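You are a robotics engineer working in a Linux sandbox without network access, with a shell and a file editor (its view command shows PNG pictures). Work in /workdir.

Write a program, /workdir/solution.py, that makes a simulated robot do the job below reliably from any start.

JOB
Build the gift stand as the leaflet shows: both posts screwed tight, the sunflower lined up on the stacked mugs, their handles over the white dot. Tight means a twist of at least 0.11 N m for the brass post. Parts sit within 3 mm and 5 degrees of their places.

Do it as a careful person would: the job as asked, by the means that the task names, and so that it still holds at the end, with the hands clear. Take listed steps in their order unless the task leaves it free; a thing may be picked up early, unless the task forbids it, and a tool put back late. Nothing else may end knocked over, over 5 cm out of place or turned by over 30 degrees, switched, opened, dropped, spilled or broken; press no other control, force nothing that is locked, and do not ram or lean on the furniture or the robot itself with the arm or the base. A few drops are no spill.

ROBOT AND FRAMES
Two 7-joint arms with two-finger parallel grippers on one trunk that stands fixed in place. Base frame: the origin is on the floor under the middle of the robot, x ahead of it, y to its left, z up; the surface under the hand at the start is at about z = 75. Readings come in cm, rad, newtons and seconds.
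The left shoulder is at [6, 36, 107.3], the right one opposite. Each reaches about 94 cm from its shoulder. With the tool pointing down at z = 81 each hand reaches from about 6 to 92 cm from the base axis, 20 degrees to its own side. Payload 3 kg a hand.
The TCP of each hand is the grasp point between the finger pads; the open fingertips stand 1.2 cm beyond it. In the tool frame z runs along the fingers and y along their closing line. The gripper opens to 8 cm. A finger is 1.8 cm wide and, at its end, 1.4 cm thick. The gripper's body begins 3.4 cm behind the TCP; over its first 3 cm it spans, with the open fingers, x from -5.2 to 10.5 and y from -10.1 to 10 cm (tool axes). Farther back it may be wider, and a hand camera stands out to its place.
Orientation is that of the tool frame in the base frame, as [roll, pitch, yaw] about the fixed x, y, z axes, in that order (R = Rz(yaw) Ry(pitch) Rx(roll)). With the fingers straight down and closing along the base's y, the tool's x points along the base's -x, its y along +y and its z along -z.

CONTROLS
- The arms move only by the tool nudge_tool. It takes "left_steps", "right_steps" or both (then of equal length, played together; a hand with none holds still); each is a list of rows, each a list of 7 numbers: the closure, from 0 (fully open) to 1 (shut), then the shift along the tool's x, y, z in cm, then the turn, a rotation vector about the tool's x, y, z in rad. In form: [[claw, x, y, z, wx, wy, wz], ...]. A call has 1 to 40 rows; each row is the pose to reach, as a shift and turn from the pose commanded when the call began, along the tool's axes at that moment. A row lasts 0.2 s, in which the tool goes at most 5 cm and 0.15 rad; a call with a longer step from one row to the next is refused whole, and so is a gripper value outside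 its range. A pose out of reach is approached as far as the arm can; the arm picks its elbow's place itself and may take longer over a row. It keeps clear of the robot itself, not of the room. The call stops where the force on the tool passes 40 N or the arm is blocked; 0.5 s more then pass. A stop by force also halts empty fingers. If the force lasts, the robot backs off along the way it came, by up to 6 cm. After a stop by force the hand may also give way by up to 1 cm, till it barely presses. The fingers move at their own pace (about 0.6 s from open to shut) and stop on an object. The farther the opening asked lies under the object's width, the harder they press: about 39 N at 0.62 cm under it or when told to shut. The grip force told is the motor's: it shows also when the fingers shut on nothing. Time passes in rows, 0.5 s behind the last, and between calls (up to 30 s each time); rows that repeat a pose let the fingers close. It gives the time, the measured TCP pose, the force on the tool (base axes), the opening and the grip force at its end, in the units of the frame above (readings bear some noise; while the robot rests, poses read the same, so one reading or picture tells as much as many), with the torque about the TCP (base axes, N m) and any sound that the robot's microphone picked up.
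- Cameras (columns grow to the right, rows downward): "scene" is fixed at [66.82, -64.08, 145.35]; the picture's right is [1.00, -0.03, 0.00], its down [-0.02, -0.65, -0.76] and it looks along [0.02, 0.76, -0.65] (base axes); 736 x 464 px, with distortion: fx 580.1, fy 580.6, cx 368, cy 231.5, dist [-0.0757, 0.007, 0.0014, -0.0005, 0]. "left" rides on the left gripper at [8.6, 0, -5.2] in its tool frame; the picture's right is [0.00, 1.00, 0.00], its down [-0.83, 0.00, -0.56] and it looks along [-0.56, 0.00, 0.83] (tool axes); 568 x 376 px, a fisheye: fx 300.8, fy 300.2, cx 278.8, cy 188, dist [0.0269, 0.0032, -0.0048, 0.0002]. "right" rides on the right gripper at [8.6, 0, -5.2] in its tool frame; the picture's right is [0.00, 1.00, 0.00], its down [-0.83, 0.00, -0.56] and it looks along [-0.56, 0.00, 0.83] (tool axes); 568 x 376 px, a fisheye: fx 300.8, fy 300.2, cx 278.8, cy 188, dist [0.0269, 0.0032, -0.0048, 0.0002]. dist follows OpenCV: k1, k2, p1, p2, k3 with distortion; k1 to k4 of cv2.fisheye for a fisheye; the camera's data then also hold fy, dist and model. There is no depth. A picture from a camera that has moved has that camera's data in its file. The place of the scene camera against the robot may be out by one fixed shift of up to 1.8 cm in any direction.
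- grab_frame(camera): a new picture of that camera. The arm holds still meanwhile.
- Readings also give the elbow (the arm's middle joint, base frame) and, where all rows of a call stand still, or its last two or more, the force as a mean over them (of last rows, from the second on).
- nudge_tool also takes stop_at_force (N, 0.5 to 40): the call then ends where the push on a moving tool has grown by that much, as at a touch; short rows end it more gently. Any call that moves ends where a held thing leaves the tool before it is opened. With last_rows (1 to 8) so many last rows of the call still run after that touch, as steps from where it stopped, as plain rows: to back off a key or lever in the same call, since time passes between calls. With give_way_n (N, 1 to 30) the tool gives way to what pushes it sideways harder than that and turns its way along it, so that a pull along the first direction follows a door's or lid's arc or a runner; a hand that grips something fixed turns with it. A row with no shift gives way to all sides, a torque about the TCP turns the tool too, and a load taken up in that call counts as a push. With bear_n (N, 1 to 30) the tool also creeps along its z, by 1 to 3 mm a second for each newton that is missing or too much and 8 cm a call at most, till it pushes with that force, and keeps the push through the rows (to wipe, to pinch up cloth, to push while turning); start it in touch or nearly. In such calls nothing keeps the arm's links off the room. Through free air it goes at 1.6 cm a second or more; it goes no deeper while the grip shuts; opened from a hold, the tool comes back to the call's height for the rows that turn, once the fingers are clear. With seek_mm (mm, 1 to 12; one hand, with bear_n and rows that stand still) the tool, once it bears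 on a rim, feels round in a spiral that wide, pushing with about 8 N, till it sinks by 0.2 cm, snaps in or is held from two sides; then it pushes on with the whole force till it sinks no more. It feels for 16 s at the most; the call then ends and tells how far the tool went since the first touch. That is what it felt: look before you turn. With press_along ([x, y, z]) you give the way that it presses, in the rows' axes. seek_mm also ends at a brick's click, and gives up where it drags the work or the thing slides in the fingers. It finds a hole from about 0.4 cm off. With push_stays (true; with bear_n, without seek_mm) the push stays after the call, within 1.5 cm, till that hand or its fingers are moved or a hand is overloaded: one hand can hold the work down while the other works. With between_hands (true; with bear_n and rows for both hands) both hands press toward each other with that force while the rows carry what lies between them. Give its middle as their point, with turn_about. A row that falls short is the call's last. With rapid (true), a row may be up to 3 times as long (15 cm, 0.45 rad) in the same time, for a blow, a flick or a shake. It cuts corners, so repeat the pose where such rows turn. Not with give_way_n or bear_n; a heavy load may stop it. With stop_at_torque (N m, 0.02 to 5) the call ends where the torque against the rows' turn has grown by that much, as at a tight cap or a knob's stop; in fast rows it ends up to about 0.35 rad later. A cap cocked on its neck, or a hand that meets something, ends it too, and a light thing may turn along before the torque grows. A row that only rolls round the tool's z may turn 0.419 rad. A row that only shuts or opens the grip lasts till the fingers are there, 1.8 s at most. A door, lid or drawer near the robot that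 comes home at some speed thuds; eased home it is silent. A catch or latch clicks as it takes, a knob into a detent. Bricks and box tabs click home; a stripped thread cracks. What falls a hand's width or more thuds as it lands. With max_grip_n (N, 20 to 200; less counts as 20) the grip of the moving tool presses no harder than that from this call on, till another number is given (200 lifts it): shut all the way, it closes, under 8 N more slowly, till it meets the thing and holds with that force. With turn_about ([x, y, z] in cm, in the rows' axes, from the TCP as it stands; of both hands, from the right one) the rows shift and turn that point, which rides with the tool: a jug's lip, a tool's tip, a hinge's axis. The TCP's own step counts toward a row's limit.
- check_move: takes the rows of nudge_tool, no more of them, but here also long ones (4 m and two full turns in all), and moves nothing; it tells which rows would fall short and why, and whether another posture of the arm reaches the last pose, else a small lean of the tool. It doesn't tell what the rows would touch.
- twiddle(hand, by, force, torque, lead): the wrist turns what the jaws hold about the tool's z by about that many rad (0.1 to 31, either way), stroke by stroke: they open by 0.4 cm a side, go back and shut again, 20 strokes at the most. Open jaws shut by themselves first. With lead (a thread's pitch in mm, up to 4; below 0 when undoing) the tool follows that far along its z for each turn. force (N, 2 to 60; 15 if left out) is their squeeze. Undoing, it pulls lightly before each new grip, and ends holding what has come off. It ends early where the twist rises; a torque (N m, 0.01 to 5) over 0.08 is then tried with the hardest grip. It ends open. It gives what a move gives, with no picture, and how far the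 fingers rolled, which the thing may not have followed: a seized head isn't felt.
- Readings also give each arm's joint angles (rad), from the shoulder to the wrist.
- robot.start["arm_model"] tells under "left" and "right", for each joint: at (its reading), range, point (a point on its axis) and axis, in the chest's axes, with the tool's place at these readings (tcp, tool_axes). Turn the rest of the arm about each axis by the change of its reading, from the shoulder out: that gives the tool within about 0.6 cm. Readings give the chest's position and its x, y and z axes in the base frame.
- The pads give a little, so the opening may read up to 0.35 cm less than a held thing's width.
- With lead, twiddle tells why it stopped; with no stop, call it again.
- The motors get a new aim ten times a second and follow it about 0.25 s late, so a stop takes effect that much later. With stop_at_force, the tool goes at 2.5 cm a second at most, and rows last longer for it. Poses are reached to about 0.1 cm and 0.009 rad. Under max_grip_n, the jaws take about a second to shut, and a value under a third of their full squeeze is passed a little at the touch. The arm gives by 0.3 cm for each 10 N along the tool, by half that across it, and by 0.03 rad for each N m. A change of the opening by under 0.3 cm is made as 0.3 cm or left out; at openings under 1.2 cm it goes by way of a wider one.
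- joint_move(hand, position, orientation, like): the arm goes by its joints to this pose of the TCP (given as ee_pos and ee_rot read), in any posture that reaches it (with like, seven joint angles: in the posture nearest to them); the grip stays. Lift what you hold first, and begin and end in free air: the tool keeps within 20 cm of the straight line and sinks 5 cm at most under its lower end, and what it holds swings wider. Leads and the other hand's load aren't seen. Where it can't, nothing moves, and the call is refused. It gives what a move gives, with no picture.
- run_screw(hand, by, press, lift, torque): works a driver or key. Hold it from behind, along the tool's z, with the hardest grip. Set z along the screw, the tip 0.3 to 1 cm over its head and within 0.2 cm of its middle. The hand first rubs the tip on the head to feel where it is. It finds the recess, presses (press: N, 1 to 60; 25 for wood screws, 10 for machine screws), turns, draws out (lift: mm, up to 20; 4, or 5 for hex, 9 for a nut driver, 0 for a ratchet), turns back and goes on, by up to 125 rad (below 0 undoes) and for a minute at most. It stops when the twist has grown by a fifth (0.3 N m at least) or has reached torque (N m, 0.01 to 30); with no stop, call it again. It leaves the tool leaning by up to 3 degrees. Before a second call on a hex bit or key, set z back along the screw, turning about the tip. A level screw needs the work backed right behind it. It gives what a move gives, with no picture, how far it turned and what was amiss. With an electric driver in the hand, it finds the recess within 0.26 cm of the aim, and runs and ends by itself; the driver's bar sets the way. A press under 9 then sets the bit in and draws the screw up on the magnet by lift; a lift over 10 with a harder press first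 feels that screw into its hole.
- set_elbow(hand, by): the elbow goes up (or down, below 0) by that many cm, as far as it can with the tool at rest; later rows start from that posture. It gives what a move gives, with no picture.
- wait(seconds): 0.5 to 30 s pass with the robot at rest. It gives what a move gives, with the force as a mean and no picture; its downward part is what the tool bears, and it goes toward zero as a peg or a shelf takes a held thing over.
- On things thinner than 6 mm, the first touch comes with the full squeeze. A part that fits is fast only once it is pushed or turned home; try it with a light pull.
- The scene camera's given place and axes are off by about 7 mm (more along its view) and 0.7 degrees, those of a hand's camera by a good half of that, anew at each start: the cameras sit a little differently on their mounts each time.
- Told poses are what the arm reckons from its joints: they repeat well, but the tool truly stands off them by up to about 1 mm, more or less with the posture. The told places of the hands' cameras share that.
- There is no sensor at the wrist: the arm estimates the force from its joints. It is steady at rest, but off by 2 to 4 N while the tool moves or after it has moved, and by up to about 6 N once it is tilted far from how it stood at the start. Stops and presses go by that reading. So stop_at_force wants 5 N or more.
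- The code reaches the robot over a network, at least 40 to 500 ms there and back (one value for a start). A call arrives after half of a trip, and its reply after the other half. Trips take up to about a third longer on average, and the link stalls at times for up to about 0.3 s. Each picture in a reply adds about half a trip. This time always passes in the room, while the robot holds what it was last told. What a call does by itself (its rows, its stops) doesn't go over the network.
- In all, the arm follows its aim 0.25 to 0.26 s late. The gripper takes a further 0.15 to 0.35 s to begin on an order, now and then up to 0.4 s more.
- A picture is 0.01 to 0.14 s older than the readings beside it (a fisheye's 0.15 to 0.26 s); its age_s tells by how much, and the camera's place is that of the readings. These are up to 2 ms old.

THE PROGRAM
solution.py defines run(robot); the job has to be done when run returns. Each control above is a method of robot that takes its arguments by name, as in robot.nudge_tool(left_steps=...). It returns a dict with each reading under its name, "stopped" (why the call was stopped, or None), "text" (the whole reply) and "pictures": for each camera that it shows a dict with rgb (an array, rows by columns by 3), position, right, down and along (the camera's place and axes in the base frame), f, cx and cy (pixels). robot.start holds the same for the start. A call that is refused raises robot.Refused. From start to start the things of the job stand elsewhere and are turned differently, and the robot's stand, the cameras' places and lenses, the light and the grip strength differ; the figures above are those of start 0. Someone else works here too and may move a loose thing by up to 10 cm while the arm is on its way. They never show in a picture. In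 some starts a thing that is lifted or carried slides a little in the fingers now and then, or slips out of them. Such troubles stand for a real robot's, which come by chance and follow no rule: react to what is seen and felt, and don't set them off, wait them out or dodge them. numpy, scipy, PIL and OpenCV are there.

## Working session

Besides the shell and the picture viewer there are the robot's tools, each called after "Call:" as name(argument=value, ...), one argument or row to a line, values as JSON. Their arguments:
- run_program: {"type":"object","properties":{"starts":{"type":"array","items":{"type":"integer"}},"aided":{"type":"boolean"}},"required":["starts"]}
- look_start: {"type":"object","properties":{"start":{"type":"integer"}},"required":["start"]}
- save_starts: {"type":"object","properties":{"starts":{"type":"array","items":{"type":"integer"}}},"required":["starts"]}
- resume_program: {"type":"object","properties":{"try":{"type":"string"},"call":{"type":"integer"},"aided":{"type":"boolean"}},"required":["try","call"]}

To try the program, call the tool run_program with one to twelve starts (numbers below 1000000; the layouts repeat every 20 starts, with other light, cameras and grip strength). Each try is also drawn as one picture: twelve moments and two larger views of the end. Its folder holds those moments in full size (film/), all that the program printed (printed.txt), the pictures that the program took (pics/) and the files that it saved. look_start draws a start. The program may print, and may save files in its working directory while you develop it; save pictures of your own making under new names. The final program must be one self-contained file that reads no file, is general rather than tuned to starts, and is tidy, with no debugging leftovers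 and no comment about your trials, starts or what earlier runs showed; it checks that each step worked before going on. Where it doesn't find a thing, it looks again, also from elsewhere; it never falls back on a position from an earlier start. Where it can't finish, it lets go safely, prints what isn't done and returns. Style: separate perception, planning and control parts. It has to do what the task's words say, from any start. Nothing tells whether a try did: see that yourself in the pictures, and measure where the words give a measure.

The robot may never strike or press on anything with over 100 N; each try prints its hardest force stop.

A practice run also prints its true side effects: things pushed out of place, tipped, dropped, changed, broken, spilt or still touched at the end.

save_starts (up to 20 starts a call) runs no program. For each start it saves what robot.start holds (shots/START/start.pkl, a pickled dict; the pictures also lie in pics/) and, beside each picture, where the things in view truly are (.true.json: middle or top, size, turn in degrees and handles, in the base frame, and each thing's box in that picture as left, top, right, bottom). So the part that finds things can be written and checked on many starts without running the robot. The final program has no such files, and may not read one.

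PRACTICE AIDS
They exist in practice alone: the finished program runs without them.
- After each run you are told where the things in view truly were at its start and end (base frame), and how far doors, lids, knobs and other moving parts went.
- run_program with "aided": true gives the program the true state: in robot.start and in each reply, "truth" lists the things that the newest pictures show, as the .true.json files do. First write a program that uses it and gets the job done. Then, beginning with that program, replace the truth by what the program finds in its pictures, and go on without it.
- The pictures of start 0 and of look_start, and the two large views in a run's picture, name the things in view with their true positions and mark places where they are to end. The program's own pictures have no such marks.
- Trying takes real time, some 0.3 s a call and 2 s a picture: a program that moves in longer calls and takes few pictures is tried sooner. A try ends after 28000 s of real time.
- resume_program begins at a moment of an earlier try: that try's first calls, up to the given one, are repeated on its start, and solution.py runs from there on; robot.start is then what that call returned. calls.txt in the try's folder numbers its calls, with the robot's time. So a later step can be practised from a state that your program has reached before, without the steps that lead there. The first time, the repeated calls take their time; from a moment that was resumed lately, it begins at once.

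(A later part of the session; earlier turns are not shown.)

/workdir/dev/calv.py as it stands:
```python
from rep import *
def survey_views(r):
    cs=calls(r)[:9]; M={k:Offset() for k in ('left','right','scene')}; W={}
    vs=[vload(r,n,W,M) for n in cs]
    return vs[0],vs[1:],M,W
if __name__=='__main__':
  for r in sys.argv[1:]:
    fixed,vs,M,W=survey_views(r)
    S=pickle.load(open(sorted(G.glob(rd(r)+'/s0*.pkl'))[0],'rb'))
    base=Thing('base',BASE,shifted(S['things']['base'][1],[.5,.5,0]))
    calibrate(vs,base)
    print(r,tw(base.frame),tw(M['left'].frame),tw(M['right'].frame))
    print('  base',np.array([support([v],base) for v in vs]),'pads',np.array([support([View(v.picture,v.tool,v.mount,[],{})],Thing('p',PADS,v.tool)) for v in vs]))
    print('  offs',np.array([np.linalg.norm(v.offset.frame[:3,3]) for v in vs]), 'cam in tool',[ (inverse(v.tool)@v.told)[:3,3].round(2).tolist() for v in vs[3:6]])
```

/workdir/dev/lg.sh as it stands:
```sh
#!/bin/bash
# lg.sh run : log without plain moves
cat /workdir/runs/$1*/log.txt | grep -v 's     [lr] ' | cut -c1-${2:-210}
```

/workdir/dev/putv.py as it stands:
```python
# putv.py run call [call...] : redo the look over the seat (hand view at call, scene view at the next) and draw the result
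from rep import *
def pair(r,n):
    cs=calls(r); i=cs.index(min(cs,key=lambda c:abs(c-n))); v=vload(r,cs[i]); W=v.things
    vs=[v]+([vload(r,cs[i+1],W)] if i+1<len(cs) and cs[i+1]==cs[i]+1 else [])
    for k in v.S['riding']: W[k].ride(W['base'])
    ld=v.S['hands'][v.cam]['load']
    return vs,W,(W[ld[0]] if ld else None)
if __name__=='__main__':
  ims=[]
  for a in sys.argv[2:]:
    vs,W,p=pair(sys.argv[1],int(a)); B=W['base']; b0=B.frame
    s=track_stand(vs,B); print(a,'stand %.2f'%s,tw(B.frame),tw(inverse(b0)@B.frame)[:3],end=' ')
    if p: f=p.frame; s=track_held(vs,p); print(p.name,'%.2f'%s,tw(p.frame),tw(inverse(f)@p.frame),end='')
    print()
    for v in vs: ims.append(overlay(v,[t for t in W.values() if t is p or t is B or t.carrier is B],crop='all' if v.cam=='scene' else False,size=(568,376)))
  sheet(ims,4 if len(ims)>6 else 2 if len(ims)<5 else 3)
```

```bash
cd /workdir && dev/lg.sh 027_start7 250 | awk 'NR>20' | grep -v "STEP\|approach" | head -70
```

```text
#41 76s leaflet [101.7   14.91  74.98   0.75  24.99  -3.38]
#41 76s mounts [ 2.94 -4.86  0.35 -2.52 -1.32  0.82] [ 0.16  0.03  0.39  0.33 -0.26  0.01] [-0.08  0.11 -0.16  0.02 -0.14 -0.17]
#46 114s resting post 1 0.53 [ 81.86  -6.93  75.37   0.07  -0.13 -16.58] moved [-0.02  0.04  0.    0.06  0.09  0.04] TRUE [81.8, -7.0, 85.7] yaw -90.0 tilt 0 z [75.4, 96.0]
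#50 124s put post 1 l az15 p30U w2.1 s2.2 [85.54 18.53 76.97 -0.03  0.03 15.04] w 2.15
#55 130s stand 0.95 [81.93 13.55 77.    0.    0.   -0.04] TRUE [81.9, 13.5, 76.6] yaw -90.0 tilt 0 z [75.0, 78.2]
#55 130s held post 1 0.74 [85.46 18.59 79.2   0.16  0.36 15.11] moved [-0.06  0.09  0.    0.28  0.29 -0.03] TRUE [85.6, 18.5, 89.5] yaw -58.0 tilt 0 z [79.2, 99.9]
#57 139s lower True dz 0.37 F [-1.0, 0.1, 2.6]
#62 145s stand 0.96 [81.93 13.6  77.01  0.    0.    0.04] TRUE [81.9, 13.5, 76.6] yaw -90.0 tilt 0 z [75.0, 78.2]
#62 145s released post 1 0.59 off [-0.04 -0.   -0.01  0.09  0.13 -0.02] TRUE [85.5, 18.5, 87.7] yaw -58.0 tilt 0 z [77.4, 98.0]
#69 158s stand 0.79 [81.98 13.58 76.97  0.    0.   -0.17] TRUE [81.9, 13.5, 76.6] yaw -90.0 tilt 0 z [75.0, 78.2]
#156 393s tighten True 13 drift [0.04 0.05 0.  ] 1.1,-1.9,-0.12 -1.0,0.3,0.00 -0.2,0.8,-0.02 -0.6,0.9,-0.15 3.6,0.1,-0.09 -0.5,-0.2,-0.02 0.3,0.0,-0.01 0.1,0.1,-0.03 0.2,-0.3,0.01 0.2,0.1,-0.02 -0.1,0.7,-0.14 -0.2,-0.8,0.10 -0.9,-0.4,-0.06 -1.1,2.0,0
#161 400s stand 0.87 [82.18 13.57 77.01  0.    0.   -0.3 ] TRUE [82.1, 13.6, 76.6] yaw -90.0 tilt 0 z [75.0, 78.2]
#168 414s resting post 2 0.57 [ 88.73  -6.95  75.37   0.26  -0.37 -14.16] moved [ 0.04  0.04  0.    0.24 -0.04  1.69] TRUE [88.6, -7.0, 85.7] yaw -90.0 tilt 0 z [75.4, 96.0]
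#172 425s put post 2 r az30 p45U w2.1 s1.8 [85.76  8.56 77.01  0.    0.   29.7 ] w 2.15
#177 430s stand 0.84 [82.14 13.46 76.91  0.    0.   -0.5 ] TRUE [82.1, 13.6, 76.6] yaw -90.0 tilt 0 z [75.0, 78.2]
#177 430s held post 2 0.47 [85.77  8.34 79.19 -0.35  0.51 29.33] moved [-0.12  0.   -0.02  0.02  0.33 -0.01] TRUE [85.8, 8.5, 89.6] yaw -46.0 tilt 1 z [79.2, 99.9]
#179 437s lower False dz 1.23 F [-0.4, -1.1, 0.7]
#183 440s stand 0.83 [82.1  13.48 76.9   0.    0.   -0.41] TRUE [82.1, 13.6, 76.6] yaw -90.0 tilt 0 z [75.0, 78.2]
#183 440s held post 2 0.58 [85.85  8.37 78.91  0.68 -2.66 29.51] moved [ 0.09  0.02 -0.21  0.23 -2.89  0.1 ] TRUE [85.8, 8.5, 89.5] yaw -46.0 tilt 0 z [79.2, 99.8]
#188 446s stand 0.79 [82.08 13.5  76.86  0.    0.   -0.48] TRUE [82.1, 13.6, 76.6] yaw -90.0 tilt 0 z [75.0, 78.2]
#188 446s held post 2 0.60 [85.77  8.53 79.03  0.34 -0.19 29.65] moved [ 0.02  0.02 -0.04  0.22  0.04  0.11] TRUE [86.1, 8.8, 89.6] yaw -46.0 tilt 3 z [79.3, 100.0]
#190 453s lower False dz 1.04 F [-1.0, 0.9, -1.5]
#194 456s stand 0.77 [82.09 13.49 76.84  0.    0.   -0.49] TRUE [82.1, 13.6, 76.6] yaw -90.0 tilt 0 z [75.0, 78.2]
#194 456s held post 2 0.58 [85.71  8.6  78.99  0.45 -0.13 29.65] moved [ 0.01  0.02 -0.04  0.16  0.03  0.04] TRUE [86.0, 8.9, 89.6] yaw -46.0 tilt 3 z [79.3, 100.0]
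#196 463s lower False dz 1.03 F [-1.4, -1.2, 1.9]
#200 466s stand 0.81 [82.1  13.5  76.83  0.    0.   -0.47] TRUE [82.1, 13.6, 76.6] yaw -90.0 tilt 0 z [75.0, 78.2]
#200 466s held post 2 0.58 [85.72  8.43 78.98 -0.02 -0.17 29.68] moved [ 0.01 -0.   -0.02  0.05 -0.03  0.04] TRUE [86.0, 8.8, 89.6] yaw -46.0 tilt 3 z [79.3, 100.0]
#202 473s lower False dz 1.01 F [-1.1, -1.1, 1.5]
#206 476s stand 0.80 [82.08 13.48 76.81  0.    0.   -0.46] TRUE [82.1, 13.6, 76.6] yaw -90.0 tilt 0 z [75.0, 78.2]
#206 476s held post 2 0.60 [85.61  8.41 78.96  0.    0.37 29.75] moved [ 0.   -0.   -0.04  0.07 -0.01  0.06] TRUE [86.0, 8.8, 89.7] yaw -46.0 tilt 3 z [79.3, 100.0]
#208 483s lower False dz 1.01 F [-2.3, -1.1, -1.2]
#212 486s stand 0.81 [82.1  13.52 76.8   0.    0.   -0.44] TRUE [82.1, 13.6, 76.6] yaw -90.0 tilt 0 z [75.0, 78.2]
#212 486s held post 2 0.59 [85.6   8.51 78.92  0.19 -0.02 29.41] moved [ 0.01  0.02 -0.04  0.08  0.04  0.05] TRUE [85.9, 8.8, 89.7] yaw -47.0 tilt 3 z [79.3, 100.0]
#214 494s lower True dz 0.12 F [2.8, -3.8, -5.1]
#219 500s stand 0.86 [82.62 13.58 76.85  0.    0.    1.78] TRUE [82.6, 13.6, 76.6] yaw -88.0 tilt 0 z [75.0, 78.2]
#219 500s released post 2 0.61 off [-0.19 -0.26 -0.39  0.47 -2.26 -2.94] TRUE [86.4, 8.8, 87.7] yaw -43.0 tilt 0 z [77.4, 98.0]
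#219 500s MISHAP the post 2 sits off its place
#226 517s resting post 2 0.43 [86.59  8.91 76.87  1.2  -0.6  15.85] moved [ 0.14  0.17 -0.01  0.07  1.32  2.  ] TRUE [86.4, 8.8, 87.7] yaw -43.0 tilt 0 z [77.4, 98.0]
#230 526s put post 2 l az2 p25U w2.1 s2.3 [86.37  8.7  76.85  0.    0.    1.78] w 2.15
#235 529s stand 0.76 [82.72 13.73 76.92  0.    0.    1.57] TRUE [82.7, 13.7, 76.6] yaw -88.0 tilt 0 z [75.0, 78.2]
#235 529s held post 2 0.70 [86.35  8.41 79.23 -0.65 -0.25  1.68] moved [-0.17 -0.16  0.06 -0.57  0.23  0.01] TRUE [86.4, 8.5, 90.0] yaw -58.0 tilt 1 z [79.7, 100.4]
#237 539s lower True dz 0.01 F [-4.6, -0.2, -1.5]
#242 545s stand 0.85 [82.73 13.75 76.94  0.    0.    1.7 ] TRUE [82.7, 13.6, 76.6] yaw -88.0 tilt 0 z [75.0, 78.2]
#242 545s released post 2 0.71 off [ 0.02 -0.03  0.07  0.09 -0.14  0.24] TRUE [86.5, 8.7, 87.7] yaw -58.0 tilt 0 z [77.4, 98.0]
#249 559s stand 0.86 [82.8  13.72 76.97  0.    0.    1.6 ] TRUE [82.7, 13.6, 76.6] yaw -88.0 tilt 0 z [75.0, 78.2]
#328 775s tighten True 13 drift [-0.08  0.01  0.  ] 2.1,-2.5,-0.08 -1.4,-0.2,0.07 -1.3,0.2,0.07 -3.2,2.6,-0.06 0.3,0.9,0.01 -0.8,0.9,-0.18 0.7,-0.4,0.07 -0.5,-1.1,0.07 -2.6,2.7,0.00 3.3,0.1,0.06 2.5,-2.9,-0.07 -0.7,-0.9,-0.03 -2.3,0.8,0.04 -3.8,2.7,0
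#333 781s stand 0.84 [82.79 13.68 77.01  0.    0.    1.66] TRUE [82.7, 13.6, 76.6] yaw -88.0 tilt 0 z [75.0, 78.2]
#338 800s resting green mug 0.80 [82.23 32.65 74.97  0.    0.   89.  ] moved [ 0.11 -0.    0.    0.    0.    0.02] TRUE [82.2, 33.3, 77.5] yaw 89.0 tilt 0 z [75.0, 80.0]
#342 810s put green mug l az92 p0D w5.5 s2.0 [ 81.39  13.64  76.51   0.     0.   -88.34] w 5.5
#348 825s stand 0.61 [82.79 13.59 77.04  0.    0.    1.47] TRUE [82.7, 13.6, 76.6] yaw -88.0 tilt 0 z [75.0, 78.2]
#348 825s held green mug 0.91 [ 81.4   13.64  78.03  -0.1   -0.22 -88.21] moved [-0.03  0.01 -0.01  0.04  0.02  0.  ] TRUE [81.4, 12.9, 80.6] yaw -88.0 tilt 0 z [78.1, 83.1]
#350 833s lower True dz -0.06 F [-0.7, -0.3, 0.8]
#355 839s stand 0.77 [82.77 13.62 77.01  0.    0.    1.54] TRUE [82.7, 13.6, 76.6] yaw -88.0 tilt 0 z [75.0, 78.2]
#355 839s released green mug 0.74 off [ 0.13  0.06 -0.03  0.08  0.46  5.42] TRUE [81.4, 12.8, 79.0] yaw -89.0 tilt 0 z [76.5, 81.5]
#355 839s MISHAP the green mug sits off its place
#362 872s resting green mug 0.93 [ 81.39  13.7   76.49   0.4    0.31 -79.75] moved [-0.05 -0.03  0.   -0.03  0.01  3.28] TRUE [81.4, 12.8, 79.0] yaw -89.0 tilt 0 z [76.5, 81.5]
#366 883s put green mug l az-38 p42U w5.5 s2.1 [ 81.37  13.58  76.51   0.     0.   -88.46] w 5.46
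#371 886s stand 0.68 [82.73 13.72 77.    0.    0.    1.56] TRUE [82.7, 13.6, 76.6] yaw -88.0 tilt 0 z [75.0, 78.2]
#371 886s held green mug 0.65 [ 81.35  13.61  77.95  -0.07   0.25 -88.31] moved [-0.01 -0.02 -0.02 -0.19  0.07  0.17] TRUE [81.3, 12.7, 80.5] yaw -97.0 tilt 0 z [78.0, 83.0]
#373 895s lower True dz -0.01 F [0.5, -1.9, 0.3]
#378 901s stand 0.75 [82.72 13.74 77.    0.    0.    1.61] TRUE [82.7, 13.6, 76.6] yaw -88.0 tilt 0 z [75.0, 78.2]
#378 901s released green mug 0.81 off [ 0.04 -0.   -0.02 -0.35  0.14 -0.41] TRUE [81.3, 12.8, 79.0] yaw -97.0 tilt 0 z [76.5, 81.5]
#383 917s resting teal mug 0.98 [  63.38   23.04   74.97   -0.     -0.   -122.5 ] moved [-0.08 -0.06  0.    0.    0.    1.08] TRUE [62.9, 22.2, 77.5] yaw -122.0 tilt 0 z [75.0, 80.0]
#387 926s put teal mug l az-38 p42U w5.5 s2.1 [ 81.32  13.7   81.     0.     0.   -88.39] w 5.38
#392 932s stand 0.73 [82.73 13.72 77.01  0.    0.    1.62] TRUE [82.7, 13.6, 76.6] yaw -88.0 tilt 0 z [75.0, 78.2]
#392 932s held teal mug 0.78 [ 81.25  13.7   82.47   0.     0.36 -88.06] moved [-0.03 -0.03 -0.01 -0.29  0.25  0.53] TRUE [81.3, 12.8, 85.0] yaw -88.0 tilt 0 z [82.5, 87.5]
#394 941s lower True dz -0.01 F [0.6, -0.5, -1.4]
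#399 947s stand 0.79 [82.75 13.72 77.01  0.    0.    1.61] TRUE [82.7, 13.6, 76.6] yaw -88.0 tilt 0 z [75.0, 78.2]
#399 947s released teal mug 0.95 off [ 0.04 -0.   -0.03  0.01  0.27 -0.27] TRUE [81.4, 12.7, 83.5] yaw -89.0 tilt 0 z [81.0, 86.0]
#406 985s resting blue mug 0.89 [ 92.46  33.39  74.97   0.     0.   156.52] moved [0.07 0.03 0.   0.   0.   0.21] TRUE [91.7, 33.7, 77.5] yaw 157.0 tilt 0 z [75.0, 80.0]
```

```bash
cd /workdir && cat src/d_vision.py; cat dev/rep.py
```

```text
# ======================================================================================
# Perception: cameras, and fitting outlines to the edges in their pictures
# ======================================================================================

@dataclass(eq=False)
class Offset:
    """A small correction to a camera's told pose, in the camera's own axes."""
    frame: np.ndarray = field(default_factory=pose)


class View:
    """A picture, with the camera that took it and the things that may hide others in it.

    A hand's camera is placed by the pose of its tool, which is steadier than the place told with the picture.
    """

    def __init__(self, picture, tool, mount, arms, things):
        self.picture, self.tool = picture, tool
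        self.lens = [picture[key] for key in ("model", "f", "fy", "cx", "cy", "dist")]
        axes = Rotation.from_matrix(np.transpose([picture["right"], picture["down"], picture["along"]]))
        self.told = pose(picture["position"], axes.as_matrix()) if tool is None else tool @ CAMERA
        self.mount, self.offset, self.arms, self.things, self.grains = mount, Offset(), arms, things, {}
        self.image = cv2.GaussianBlur(np.asarray(picture["rgb"], np.float32) / 255, (0, 0), 0.6)

    @property
    def frame(self):
        return self.told @ self.mount.frame @ self.offset.frame

    @property
    def eye(self):
        return self.frame[:3, 3]

    def project(self, points):
        model, fx, fy, cx, cy, k = self.lens
        x, y, z = np.moveaxis(apply(inverse(self.frame), points), -1, 0)
        if model == "fisheye":
            radius = np.hypot(x, y) + 1e-9
            angle = np.minimum(np.arctan2(radius, z), 1.5)
            scale = angle * np.polyval([*k[3::-1], 1], angle ** 2) / radius
            u, v = x * scale, y * scale
        else:
            x, y = (np.clip(side / np.maximum(z, 1e-3), -1.5, 1.5) for side in (x, y))
            square = x * x + y * y
            scale = np.polyval([k[4], k[1], k[0], 1], square)
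            u = x * scale + 2 * k[2] * x * y + k[3] * (square + 2 * x * x)
            v = y * scale + 2 * k[3] * x * y + k[2] * (square + 2 * y * y)
        return np.stack([fx * u + cx, fy * v + cy], -1)

    def inside(self, pixels, margin=3):
        size = np.array(self.image.shape[1::-1])
        return np.all((pixels > margin) & (pixels < size - 1 - margin), axis=-1)

    def sees(self, points, name=None):
        seen = self.inside(self.project(points))
        for thing in (*self.arms, *self.things.values()):
            if thing.name != name and seen.any():
                seen &= ~thing.hides(self.eye, points)
        return seen

    def sample(self, pixels, image=None):
        return cv2.remap(self.image if image is None else image, pixels.astype(np.float32), None,
                         cv2.INTER_LINEAR, borderMode=cv2.BORDER_REPLICATE)


@dataclass
class Trace:
    """The visible contour points of a thing in a view."""
    points: np.ndarray
    pixels: np.ndarray
    normals: np.ndarray
    contrast: np.ndarray
    rows: np.ndarray


def trace(view, thing):
    rows = moved(thing.shape.outline, thing.frame)
    sight, tangents = unit(rows["centre"] - view.eye), rows["tangent"]
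    across = np.cross(tangents, sight)
    facing = np.sum(unit(across) * rows["outward"], 1)
    sides = unit(across) * (np.where(facing < 0, -1, 1) * rows["flip"])[:, None]
    points = rows["centre"] + sides * rows["radius"][:, None]
    seen = (np.linalg.norm(across, axis=1) > 0.08) & view.sees(points + 0.08 * sides, thing.name)
    seen &= ~thing.hides(view.eye, points + 0.05 * sides)
    seen &= (np.abs(facing) > 0.15) | ~rows["outward"].any(1)
    seen &= (np.sum(rows["face"] * sight, 1) < -0.15) | ~rows["face"].any(1)
    points, tangents, sides = points[seen], tangents[seen], sides[seen]
    pixels = view.project(points)
    normals = unit(view.project(points + 0.01 * tangents) - pixels) @ [[0, 1], [-1, 0]]
    normals *= np.sign(np.sum(normals * (view.project(points + 0.01 * sides) - pixels), 1))[:, None]
    return Trace(points, pixels, normals, rows["contrast"][seen], np.flatnonzero(seen))


def strength(change, contrast):
    """How well a change of colour per pixel, from outside to inside, suits the contrast."""
    return np.where(contrast.any(-1), np.sum(change * contrast, -1), np.linalg.norm(change, axis=-1))


def nearest_edges(view, traced, reach):
    """For each contour point: how many pixels outward its edge lies, and how clear that is (0 to 1)."""
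    steps = np.arange(-reach - 1.0, reach + 1.01, 0.5)
    colours = view.sample(traced.pixels[:, None] + steps[:, None] * traced.normals[:, None])
    slope = strength(colours[:, :-2] - colours[:, 2:], traced.contrast[:, None])
    before, here, after = slope[:, :-2], slope[:, 1:-1], slope[:, 2:]
    peaks = (here >= before) & (here > after) & (here > FAINTEST_EDGE)
    best = np.argmax(peaks * here * np.exp(-(steps[2:-2] / reach) ** 2), axis=1)
    before, here, after, found = (a[np.arange(len(best)), best] for a in (before, here, after, peaks))
    shift = 0.25 * (after - before) / np.maximum(2 * here - before - after, 1e-6)
    return (steps[2:-2][best] + shift) * found, found * np.minimum(here / CLEAR_EDGE, 1)


FAINTEST_EDGE, CLEAR_EDGE = 0.012, 0.04
EDGE_NOISE = 1.0


def twist(values):
    return pose(values[:3], rot(values[3:]))


def leverage(pull, points, frame):
    """How the points' image distances change as they move with a frame, in that frame's axes."""
    turn = frame[:3, :3]
    return np.hstack([pull @ turn, np.cross(points - frame[:3, 3], pull) @ turn])


def fit(pairs, freedoms, reaches=(4, 3, 2, 2, 2)):
    """Moves things and camera offsets until the outlines of the (view, thing) pairs meet their edges.

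    freedoms gives, for each thing or offset that may move, the twists by which it is uncertain.
    """
    starts = {item: item.frame.copy() for item in freedoms}
    slots = {item: slice(6 * i, 6 * i + 6) for i, item in enumerate(freedoms)}
    values = np.zeros(6 * len(freedoms))
    for reach in reaches:
        normal, drift = np.eye(len(values)), -values
        for view, thing in pairs:
            traced = trace(view, thing)
            if not len(traced.points):
                continue
            misses, clarity = nearest_edges(view, traced, reach)
            shifts = view.project(traced.points[:, None] + 0.01 * np.eye(3)) - traced.pixels[:, None]
            pull = np.einsum("ijk,ik->ij", shifts, traced.normals) / 0.01
            rows = np.zeros((len(pull), len(values)))
            for item, sign in ((thing, 1), (thing.carrier, 1), (view.mount, -1), (view.offset, -1)):
                if item in slots:
                    frame = item.frame if sign > 0 else view.frame
                    rows[:, slots[item]] = sign * leverage(pull, traced.points, frame) @ freedoms[item]
            weights = clarity / (1 + (misses / (0.15 * reach ** 1.7)) ** 2) / EDGE_NOISE ** 2
            normal += rows.T @ (rows * weights[:, None])
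            drift += rows.T @ (weights * misses)
        values += np.linalg.solve(normal, drift)
        for item, start in starts.items():
            item.frame = start @ twist(freedoms[item] @ values[slots[item]])


def freedom(shifts, turns, about=None):
    """Uncertainties along and about the axes of a pose, which is given in the item's own frame."""
    about = pose() if about is None else about
    axes = about[:3, :3]
    return np.block([[axes * shifts, np.cross(about[:3, 3], axes.T).T * turns], [0 * axes, axes * turns]])


def on_level(frame, shift=0.5, turn=0.1, tilt=0.0):
    """The freedom of a thing that rests on a level surface."""
    return freedom((shift, shift, 0.01), (tilt, tilt, turn), pose(rotation=frame[:3, :3].T))


def hits(views, thing, reach=2):
    """For each visible point of a thing's outline: how surely it lies on an edge."""
    found = [np.zeros(0)]
    for view in views:
        traced = trace(view, thing)
        if len(traced.points):
            misses, clarity = nearest_edges(view, traced, reach)
            found.append(clarity * (np.abs(misses) < 0.45 * reach))
    return np.concatenate(found)


def support(views, thing):
    """The share of a thing's visible outline that lies on an edge."""
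    found = hits(views, thing)
    return found.sum() / max(len(found), 20)


def grain(view, blur):
    """The picture without the lens's distortion: which way its edges run (as doubled angles), and its extent."""
    if blur not in view.grains:
        across, down = np.meshgrid(*(np.arange(-half, half + 1) / view.lens[1] for half in FLAT_HALF))
        pixels = view.project(apply(view.frame, np.stack([across, down, np.ones_like(down)], -1)))
        flat = view.sample(pixels)
        gx, gy = (cv2.Sobel(flat, -1, *order) / 8 for order in ((1, 0), (0, 1)))
        doubled = np.stack([np.sum(gy * gy - gx * gx, -1), np.sum(-2 * gx * gy, -1)], -1)
        doubled /= np.linalg.norm(doubled, axis=-1, keepdims=True) + (CLEAR_EDGE / 2) ** 2
        inside = view.inside(pixels)[..., None].astype(np.float32)
        doubled = np.tanh(cv2.GaussianBlur(doubled * inside, (0, 0), blur) * (1 + 0.3 * blur))
        view.grains[blur] = np.dstack([doubled, inside])
    return view.grains[blur]


FLAT_HALF = (470, 300)


def agreement(views, shape, frames, shifts, step):
    """For each frame moved by each shift: how well the pictures' edges run along the shape's outline."""
    outline = shape.outline[::(len(shape.outline) // (40 if len(shifts) > 1000 else 100)) | 1]
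    scores, witnesses = np.zeros((2, len(frames), len(shifts)))
    for view in views:
        focal, back = np.float32(view.lens[1]), inverse(view.frame)
        range_ = np.linalg.norm(frames[0][:3, 3] + shifts.mean(0) - view.eye)
        edges = grain(view, max(1, round(0.6 * step * float(focal) / range_)))
        moves = (shifts @ back[:3, :3].T).T.astype(np.float32)[:, :, None]
        for score, witness, frame in zip(scores, witnesses, frames):
            rows = moved(outline, back @ frame)
            centre, tangent, face = (rows[name].T.astype(np.float32) for name in ("centre", "tangent", "face"))
            x, y, z = moves + centre[:, None]
            dx, dy = tangent[0] * z - x * tangent[2], tangent[1] * z - y * tangent[2]
            length = np.hypot(dx, dy) + 1e-6
            dx, dy, scale = dx / length, dy / length, focal / np.maximum(z, 0.1)
            side = (rows["radius"] * rows["flip"]).astype(np.float32)
            found = cv2.remap(edges, (x - side * dy) * scale + FLAT_HALF[0], (y + side * dx) * scale + FLAT_HALF[1],
                              cv2.INTER_LINEAR)
            shown = x * face[0] + y * face[1] + z * face[2] <= 0
            score += np.mean(shown * (found[..., 0] * (dx * dx - dy * dy) + found[..., 1] * 2 * dx * dy), 1)
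            witness += found[..., 2].mean(1)
    return scores / np.sqrt(witnesses + 0.5)


def lattice(reach, step, a=X, b=Y):
    """Shifts along two directions, as far as the reach (one number, or one for each direction)."""
    u, v = np.meshgrid(*(np.arange(-(far // step), far // step + 1) * step for far in np.broadcast_to(reach, 2)))
    return u.reshape(-1, 1) * a + v.reshape(-1, 1) * b


def spins(frame, span, step, axis=Z, centre=None):
    centre = frame[:3, 3] if centre is None else centre
    return [turned(frame, axis * angle, centre) for angle in np.arange(-(span // step), span // step + 1) * step]


def guesses(views, shape, frames, shifts, step):
    """Yields poses that lie apart, as (agreement, pose), the best agreeing first."""
    scores = agreement(views, shape, frames, shifts, step)
    best = scores.max(0)
    while best.max() > -np.inf:
        index = np.argmax(best)
        yield best[index], shifted(frames[np.argmax(scores[:, index])], shifts[index])
        best[np.linalg.norm(shifts - shifts[index], axis=1) < 1.6 * step] = -np.inf
from lib import *
import glob as G,os
SHAPES={k:v for k,v in list(globals().items()) if isinstance(v,Shape)}
def unname(n): return SHAPES[n] if isinstance(n,str) else Shape([Solid(*s) for s in n])
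def rd(r): return sorted(G.glob('/workdir/runs/%s*'%r))[0] if not os.path.isdir('/workdir/runs/'+r) else '/workdir/runs/'+r
def calls(r): return [int(os.path.basename(f)[1:5]) for f in sorted(G.glob(rd(r)+'/v*.pkl'))]
def vload(r,n,W=None,M=None):
    d=pickle.load(open(rd(r)+'/v%04d.pkl'%n,'rb')); S=d['state']
    if W is None: W={k:Thing(k,unname(s),f) for k,(s,f) in S['things'].items()}
    arms=[p for a in ARMS for p in a.parts(S['hands'][a.side]['tool'],S['hands'][a.side]['width'])]
    m=M[d['cam']] if M else Offset(S['mount'] if d['cam']=='scene' else S['hands'][d['cam']]['mount'])
    v=View(d['pic'],None if d['cam']=='scene' else S['hands'][d['cam']]['tool'],m,arms,W); v.cam=d['cam']; v.S=S; v.truth=d['truth']
    return v
def resid(pairs,key=lambda r:(round(float(r['radius']),2),round(float(r['centre'][2])//1.0),r['face'].any()),reach=3):
    D={}
    for v,t in pairs:
        tr=trace(v,t)
        if not len(tr.points): continue
        m,c=nearest_edges(v,tr,reach); sc=np.linalg.norm(tr.points-v.eye,axis=1)/v.lens[1]
        for i,mi,ci,s in zip(tr.rows,m,c,sc): D.setdefault(key(t.shape.outline[i]),[]).append((mi*s,ci,mi))
    for k in sorted(D):
        a=np.array(D[k]); g=a[a[:,1]>.3]
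        print(k,len(a),'found %.2f'%(len(g)/len(a)),'med %.3f cm %.2f px'%(np.median(g[:,0]),np.median(g[:,2])) if len(g) else '',end=' | ')
    print()
```

```bash
cd /workdir && dev/lg.sh 027_start7 200 | awk -F'[# ]' '$2>=406' | grep -v "STEP\|stand 0\|MISHAP no"; ./py dev/putv.py 027_start7 175 181 353 360
```

```text
#406 985s resting blue mug 0.89 [ 92.46  33.39  74.97   0.     0.   156.52] moved [0.07 0.03 0.   0.   0.   0.21] TRUE [91.7, 33.7, 77.5] yaw 157.0 tilt 0 z [75.0, 80.0]
#410 995s put blue mug l az-105 p30U w5.5 s2.4 [78.96 33.04 75.01  0.    0.   45.  ] w 5.46
#417 1009s held blue mug 0.84 [79.04 33.27 77.11  2.02 -1.78 44.76] moved [ 0.19  0.11  0.08  1.28 -2.09  0.  ] TRUE [79.5, 33.5, 79.6] yaw 45.0 tilt 0 z [77.1, 82.1]
#419 1016s lower True dz 0.11 F [-0.7, -1.3, -0.7]
#424 1022s released blue mug 1.00 off [-0.01 -0.18 -0.01  0.26 -0.48 -0.11] TRUE [79.5, 33.3, 77.5] yaw 45.0 tilt 0 z [75.0, 80.0]
#424 1022s approach blue mug l az-135 p1D w5.5 s2.1
#429 1038s resting blue mug 0.80 [79.01 32.88 74.99  0.44 -0.35 45.  ] moved [ 0.04 -0.05 -0.    0.    0.    0.11] TRUE [79.5, 33.3, 77.5] yaw 45.0 tilt 0 z [75.0, 80.0]
#433 1047s put blue mug l az92 p0D w5.5 s2.0 [ 81.35  13.68  85.51   0.     0.   -88.39] w 5.5
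#439 1056s held blue mug 0.60 [ 81.3   13.7   86.95  -0.44   0.57 -88.1 ] moved [-0.   -0.03 -0.01 -0.44  0.05  0.  ] TRUE [81.3, 12.9, 89.5] yaw -88.0 tilt 1 z [86.9, 92.0]
#441 1064s lower True dz 0.00 F [-0.3, -0.3, 0.2]
#446 1070s released blue mug 0.54 off [ 0.03 -0.02 -0.05 -0.83  0.27 -3.  ] TRUE [81.5, 12.8, 88.0] yaw -88.0 tilt 0 z [85.5, 90.5]
#446 1070s approach orange mug l az-171 p15U w5.5 s2.3
#451 1086s resting orange mug 0.76 [  68.04   33.88   74.97   -0.     -0.   -160.81] moved [-0.08 -0.04  0.    0.    0.    0.41] TRUE [67.2, 33.5, 77.5] yaw -161.0 tilt 0 z [75.0, 80.0]
#455 1095s put orange mug l az-98 p15U w5.5 s2.2 [ 81.33  13.62  90.01   0.     0.   -88.47] w 5.38
#460 1101s held orange mug 0.70 [ 81.38  13.6   91.52   0.38  -0.34 -88.58] moved [ 0.01  0.02  0.    0.36 -0.02 -0.11] TRUE [81.3, 12.6, 94.0] yaw -89.0 tilt 0 z [91.5, 96.6]
#462 1109s lower True dz 0.04 F [-0.7, -1.2, -1.2]
#467 1115s released orange mug 0.68 off [-0.07  0.03  0.09  0.17  0.26 -9.09] TRUE [81.4, 12.7, 92.5] yaw -89.0 tilt 0 z [90.0, 95.0]
#467 1115s MISHAP the orange mug sits off its place
#467 1115s approach orange mug l az-97 p15U w5.5 s2.2
#472 1125s resting orange mug 0.70 [ 81.44  13.7   90.04   0.34   0.08 -96.56] moved [-0.01  0.02  0.   -0.    0.    0.73] TRUE [81.4, 12.7, 92.5] yaw -89.0 tilt 0 z [90.0, 95.0]
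#476 1134s put orange mug l az-88 p15U w5.5 s2.2 [ 81.35  13.67  89.95   0.     0.   -88.2 ] w 5.42
#481 1138s held orange mug 0.40 [ 81.36  13.67  91.41   0.42   0.05 -88.55] moved [ 0.01  0.01 -0.03  0.15  0.02 -0.16] TRUE [81.5, 12.7, 93.9] yaw -80.0 tilt 0 z [91.4, 96.4]
#483 1145s lower True dz 0.08 F [-0.2, -1.7, -0.1]
#488 1151s released orange mug 0.60 off [-0.03  0.02  0.1  -0.56 -0.06 -2.16] TRUE [81.5, 12.8, 92.5] yaw -80.0 tilt 0 z [90.0, 95.0]
175 stand 0.84 [82.14 13.46 76.91  0.    0.   -0.5 ] [-0.04 -0.11 -0.09] post 2 0.47 [85.77  8.34 79.19 -0.35  0.51 29.33] [-0.12  0.   -0.02  0.02  0.33 -0.01]
181 stand 0.83 [82.1  13.48 76.9   0.    0.   -0.41] [-0.04  0.02 -0.02] post 2 0.58 [85.85  8.37 78.91  0.68 -2.66 29.51] [ 0.09  0.02 -0.21  0.23 -2.89  0.1 ]
353 stand 0.77 [82.77 13.62 77.01  0.    0.    1.54] [-0.02  0.03 -0.03] 
360 stand 0.78 [82.74 13.71 77.02  0.    0.    1.57] [-0.02  0.1   0.01] 
```

View /workdir/v/a.png

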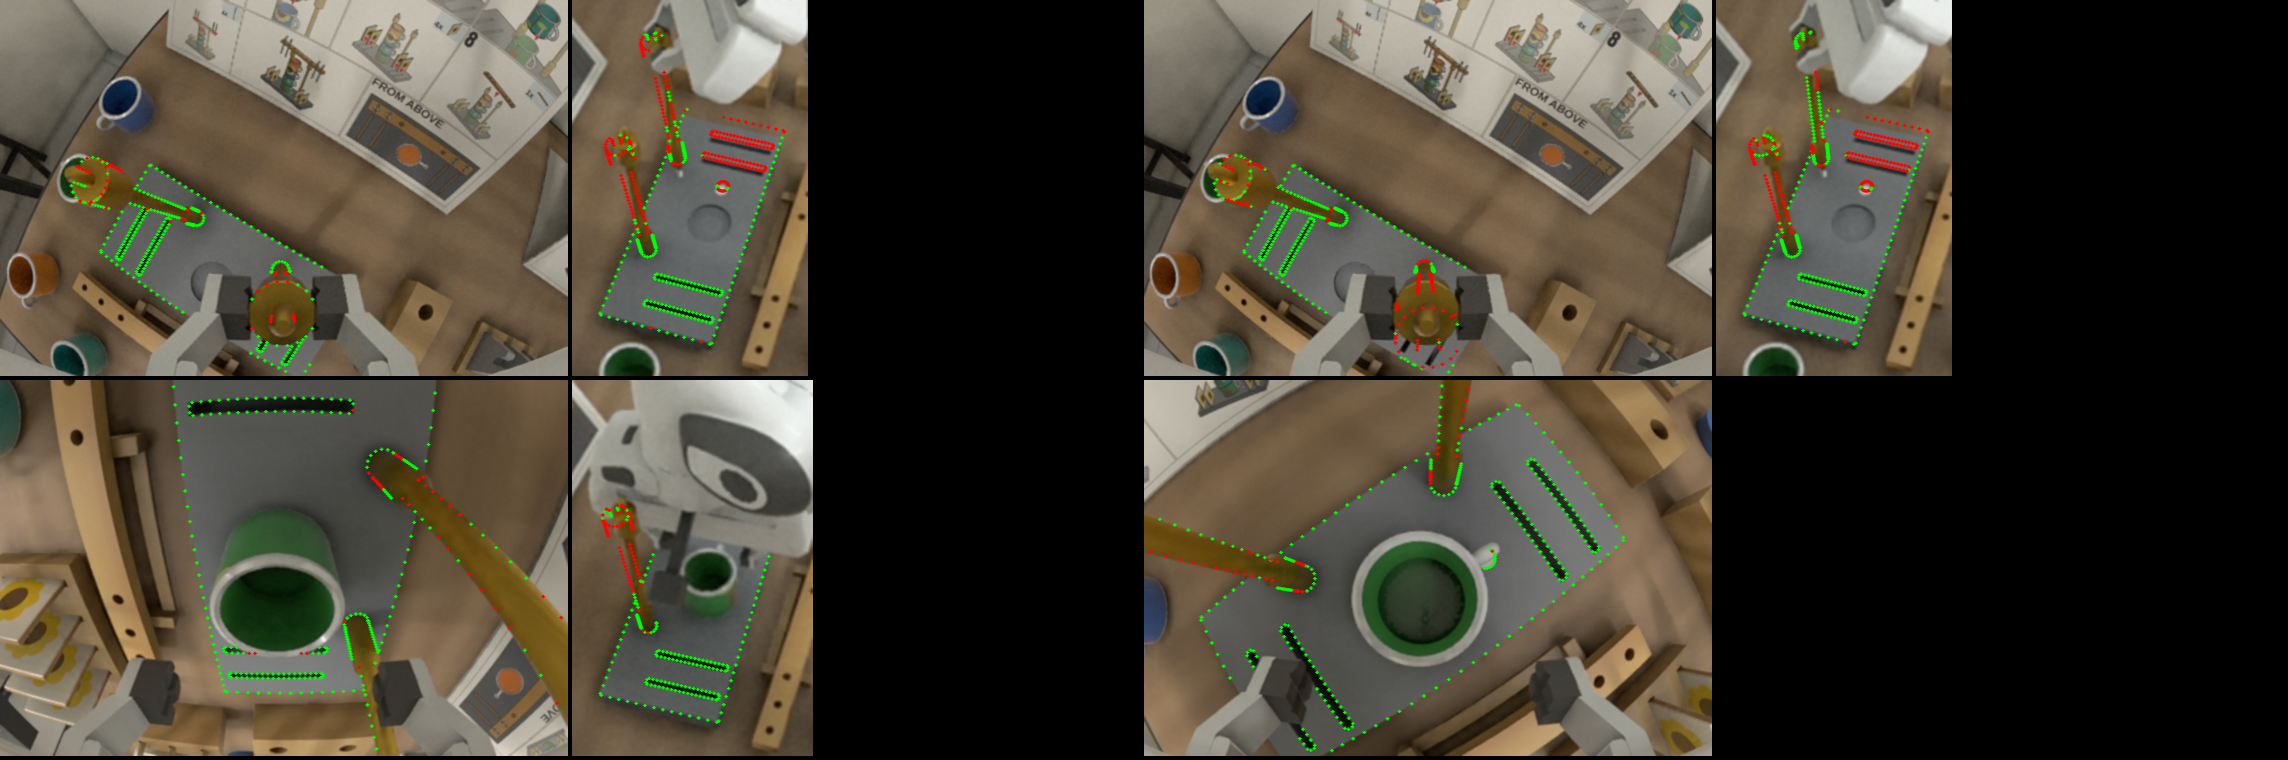

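```bash
cd /workdir && cat dev/lib.py; ls runs/027_start7/v*.pkl | tr '\n' ' ' | sed 's/runs.027_start7.v0*//g; s/.pkl//g'
```

```text
import glob as _g, pickle, sys, time
for _f in sorted(_g.glob('/workdir/src/*.py')): exec(compile(open(_f).read(), _f, 'exec'))
np.set_printoptions(precision=2, suppress=True, linewidth=180)
def load(run, n): return pickle.load(open(_g.glob('/workdir/runs/%s*' % run)[0] + f'/{n}.pkl', 'rb'))
def bgr(im, g=0.75): return (255 * np.clip(im[:, :, ::-1], 0, 1) ** g).astype(np.uint8).copy()
def overlay(view, things, sc=3, crop=True, pad=15, size=None):
    trs = [trace(view, t) for t in things]
    px = np.concatenate([t.pixels for t in trs] + [view.project(t.surface()) for t in things if crop == 'all'])
    h, w = view.image.shape[:2]; x0, y0, x1, y1 = 0, 0, w, h
    if crop and len(px):
        x0, y0 = np.clip(px.min(0) - pad, 0, [w - 2, h - 2]).astype(int); x1, y1 = np.clip(px.max(0) + pad, [x0 + 1, y0 + 1], [w, h]).astype(int)
    if size: sc = min(size[0] / (x1 - x0), size[1] / (y1 - y0))
    im = cv2.resize(bgr(view.image[y0:y1, x0:x1]), None, fx=sc, fy=sc, interpolation=cv2.INTER_CUBIC)
    for t in trs:
        if not len(t.points): continue
        m, c = nearest_edges(view, t, 2)
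        for p, mi, ci in zip(t.pixels, m, c):
            q = ((p - [x0, y0] + 0.5) * sc - 0.5)
            cv2.circle(im, tuple((q * 16).astype(int).tolist()), 18, (0, 255, 0) if ci > 0.3 and abs(mi) < 0.9 else (0, 0, 255), -1, cv2.LINE_AA, 4)
    if size: im = np.pad(im, ((0, max(0, size[1] - im.shape[0])), (0, max(0, size[0] - im.shape[1])), (0, 0)))[:size[1], :size[0]]
    return im
def grid(view, o, a, b, ar, br, s=50, g=0.75, step=1):
    o, a, b = map(lambda x: np.array(x, float), (o, a, b))
    P = o + (ar[0] + np.arange(int((ar[1] - ar[0]) * s)) / s)[None, :, None] * a + (br[1] - np.arange(int((br[1] - br[0]) * s)) / s)[:, None, None] * b
    im = bgr(cv2.remap(view.image, view.project(P).astype(np.float32), None, cv2.INTER_CUBIC), g)
    for u in range(int(np.ceil(ar[0])), int(ar[1]) + 1, step):
        x = int(round((u - ar[0]) * s)); cv2.putText(im, str(u), (x + 2, 12), 0, 0.4, (0, 255, 255), 1)
        for v in range(int(np.ceil(br[0])), int(br[1]) + 1, step): cv2.drawMarker(im, (x, int(round((br[1] - v) * s))), (0, 0, 255), 0, 5, 1)
    for v in range(int(np.ceil(br[0])), int(br[1]) + 1, step): cv2.putText(im, str(v), (2, int((br[1] - v) * s) - 2), 0, 0.4, (0, 255, 255), 1)
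    return im
def hst(ims):
    h = max(i.shape[0] for i in ims); return np.hstack([np.pad(i, ((0, h - i.shape[0]), (0, 4), (0, 0))) for i in ims])
def vst(ims):
    w = max(i.shape[1] for i in ims); return np.vstack([np.pad(i, ((0, 4), (0, w - i.shape[1]), (0, 0))) for i in ims])
def sheet(ims, cols, name='a'): cv2.imwrite(f'/workdir/v/{name}.png', vst([hst(ims[i:i + cols]) for i in range(0, len(ims), cols)]))
def tw(f): return np.r_[f[:3, 3], rotvec_of(f) / DEG]
5 9 13 17 21 27 31 35 39 46 54 55 61 62 68 69 160 161 168 176 177 182 183 187 188 193 194 199 200 205 206 211 212 218 219 226 234 235 241 242 248 249 332 333 338 347 348 354 355 362 370 371 377 378 383 391 392 398 399 406 416 417 423 424 429 438 439 445 446 451 459 460 466 467 472 480 481 487 488 
```

```bash
cd /workdir && ls runs/027_start1/film/ && grep -h "held\|mounts" runs/027_start1/log.txt | cut -c1-200; grep -h mounts runs/02[67]*/log.txt | cut -c1-60; cat dev/surv.py
```

```text
00_0s.png
01_44s.png
02_119s.png
03_180s.png
04_291s.png
05_419s.png
06_585s.png
07_689s.png
08_787s.png
09_879s.png
10_985s.png
11_1085s.png
#41 66s mounts [ 0.95  2.6  -2.3   1.17  0.46 -0.1 ] [-0.07  0.29  0.7   0.34  0.16 -0.23] [ 0.19 -0.35  0.63  0.15  0.04  0.01]
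#55 119s held post 1 0.71 [85.54 13.39 79.16 -0.3   0.25 44.98] moved [-0.06  0.   -0.03 -0.01  0.2   0.02] TRUE [85.6, 13.5, 89.6] yaw -30.0 tilt 0 z [79.3, 99.9]
#173 369s held post 2 0.66 [85.4   3.45 79.24  0.29  0.51 30.47] moved [-0.11  0.12 -0.01  0.33  0.4  -0.  ] TRUE [85.5, 3.4, 89.6] yaw -48.0 tilt 1 z [79.3, 99.9]
#318 676s held green mug 0.75 [ 80.61   8.34  78.06   0.13   0.47 -89.18] moved [ 0.01  0.02  0.03 -0.06  0.22  0.5 ] TRUE [80.7, 7.5, 80.6] yaw -90.0 tilt 0 z [78.1, 83.1]
#341 733s held teal mug 0.81 [ 80.56   8.31  82.53  -0.34  -0.78 -90.1 ] moved [ 0.05  0.02  0.01  0.35 -0.63 -0.19] TRUE [80.6, 7.6, 85.1] yaw -91.0 tilt 0 z [82.6, 87.6]
#366 811s held blue mug 0.62 [  81.94   30.24   76.98    0.26   -0.25 -134.8 ] moved [ 0.04  0.02 -0.04  0.12 -0.06  0.01] TRUE [81.4, 29.8, 79.6] yaw -135.0 tilt 0 z [77.0, 82.1]
#388 865s held blue mug 0.72 [ 80.57   8.46  86.99   0.12   0.21 -89.54] moved [-0.02 -0.02  0.04 -0.21  0.25  0.39] TRUE [80.6, 7.7, 89.6] yaw -90.0 tilt 1 z [87.0, 92.1]
#412 926s held orange mug 0.65 [ 80.63   8.46  91.51  -0.1   -0.09 -89.94] moved [-0.01 -0.   -0.   -0.03 -0.23  0.12] TRUE [80.6, 7.6, 94.0] yaw -90.0 tilt 0 z [91.5, 96.6]
#435 985s held coaster 4 0.70 [80.6   0.83 78.02  0.26 -0.3   0.36] moved [-0.    0.03 -0.    0.21 -0.06  0.28] TRUE [80.6, 0.8, 81.6] yaw 15.0 tilt 90 z [78.0, 85.1]
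#438 997s     r 2 c1.00 {'bear_n': 8.0, 'press_along': [-0.8201671377549782, -0.0036465226642269873, 0.5721123744678714], 'seek_mm': 4} [76.89, 0.99, 82.32] F [4.0, -0.5, 1.8] T [-0.08, 0.29, 0.02] w 
#457 1026s held coaster 3 0.68 [80.49 -1.99 77.85  0.31  0.08 -0.1 ] moved [ 0.02  0.06  0.01 -0.03  0.1  -0.2 ] TRUE [80.5, -2.1, 81.3] yaw 0.0 tilt 90 z [77.8, 84.8]
#41 64s mounts [-0.16 -0.17  0.13 -0.65 -0.25 -0.55] [-0.47 
#41 63s mounts [ 0.8   2.63 -2.19  1.17  0.54 -0.1 ] [-0.07 
#41 72s mounts [ 0.12 -0.69  0.03  0.28  0.21 -0.05] [ 0.02 
#41 65s mounts [-0.33 -0.29  0.53 -0.3  -1.04  0.41] [ 0.14 
#41 76s mounts [-0.01 -0.7  -1.04  0.05 -0.23  0.01] [-0.12 
#41 67s mounts [-0.1  -0.15  0.14 -0.65 -0.29 -0.57] [-0.47 
#41 66s mounts [ 0.95  2.6  -2.3   1.17  0.46 -0.1 ] [-0.07 
#41 75s mounts [ 0.15 -0.7   0.04  0.28  0.19 -0.05] [ 0.01 
#41 69s mounts [-0.4  -0.29  0.52 -0.29 -0.98  0.41] [ 0.14 
#41 66s mounts [-0.38 -0.38 -1.96  0.5   0.27 -1.  ] [-0.18 
#41 76s mounts [ 2.94 -4.86  0.35 -2.52 -1.32  0.82] [ 0.16 
# surv.py runs : redo the survey offline
from calv import *
import cProfile,pstats
for r in sys.argv[1:]:
    if r[0]=='-': continue
    pr=cProfile.Profile(); '-p' in sys.argv and pr.enable()
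    t=time.time(); fixed,vs,M,W=survey_views(r); base=find_base([fixed]); t1=time.time()
    ok=calibrate(vs,base); W['base']=base; t2=time.time(); find_kit(vs,W)
    print(r,ok,'%.2f'%support(vs,base),len(W),'cpu %.0f %.0f %.0f'%(t1-t,t2-t1,time.time()-t2),[n for n in PARTS if n not in W],'min support',sorted((round(float(support(vs,W[n])),2),n) for n in PARTS if n in W)[:3])
    if '-p' in sys.argv: pr.disable(); pstats.Stats(pr).sort_stats('tottime').print_stats(8)
```

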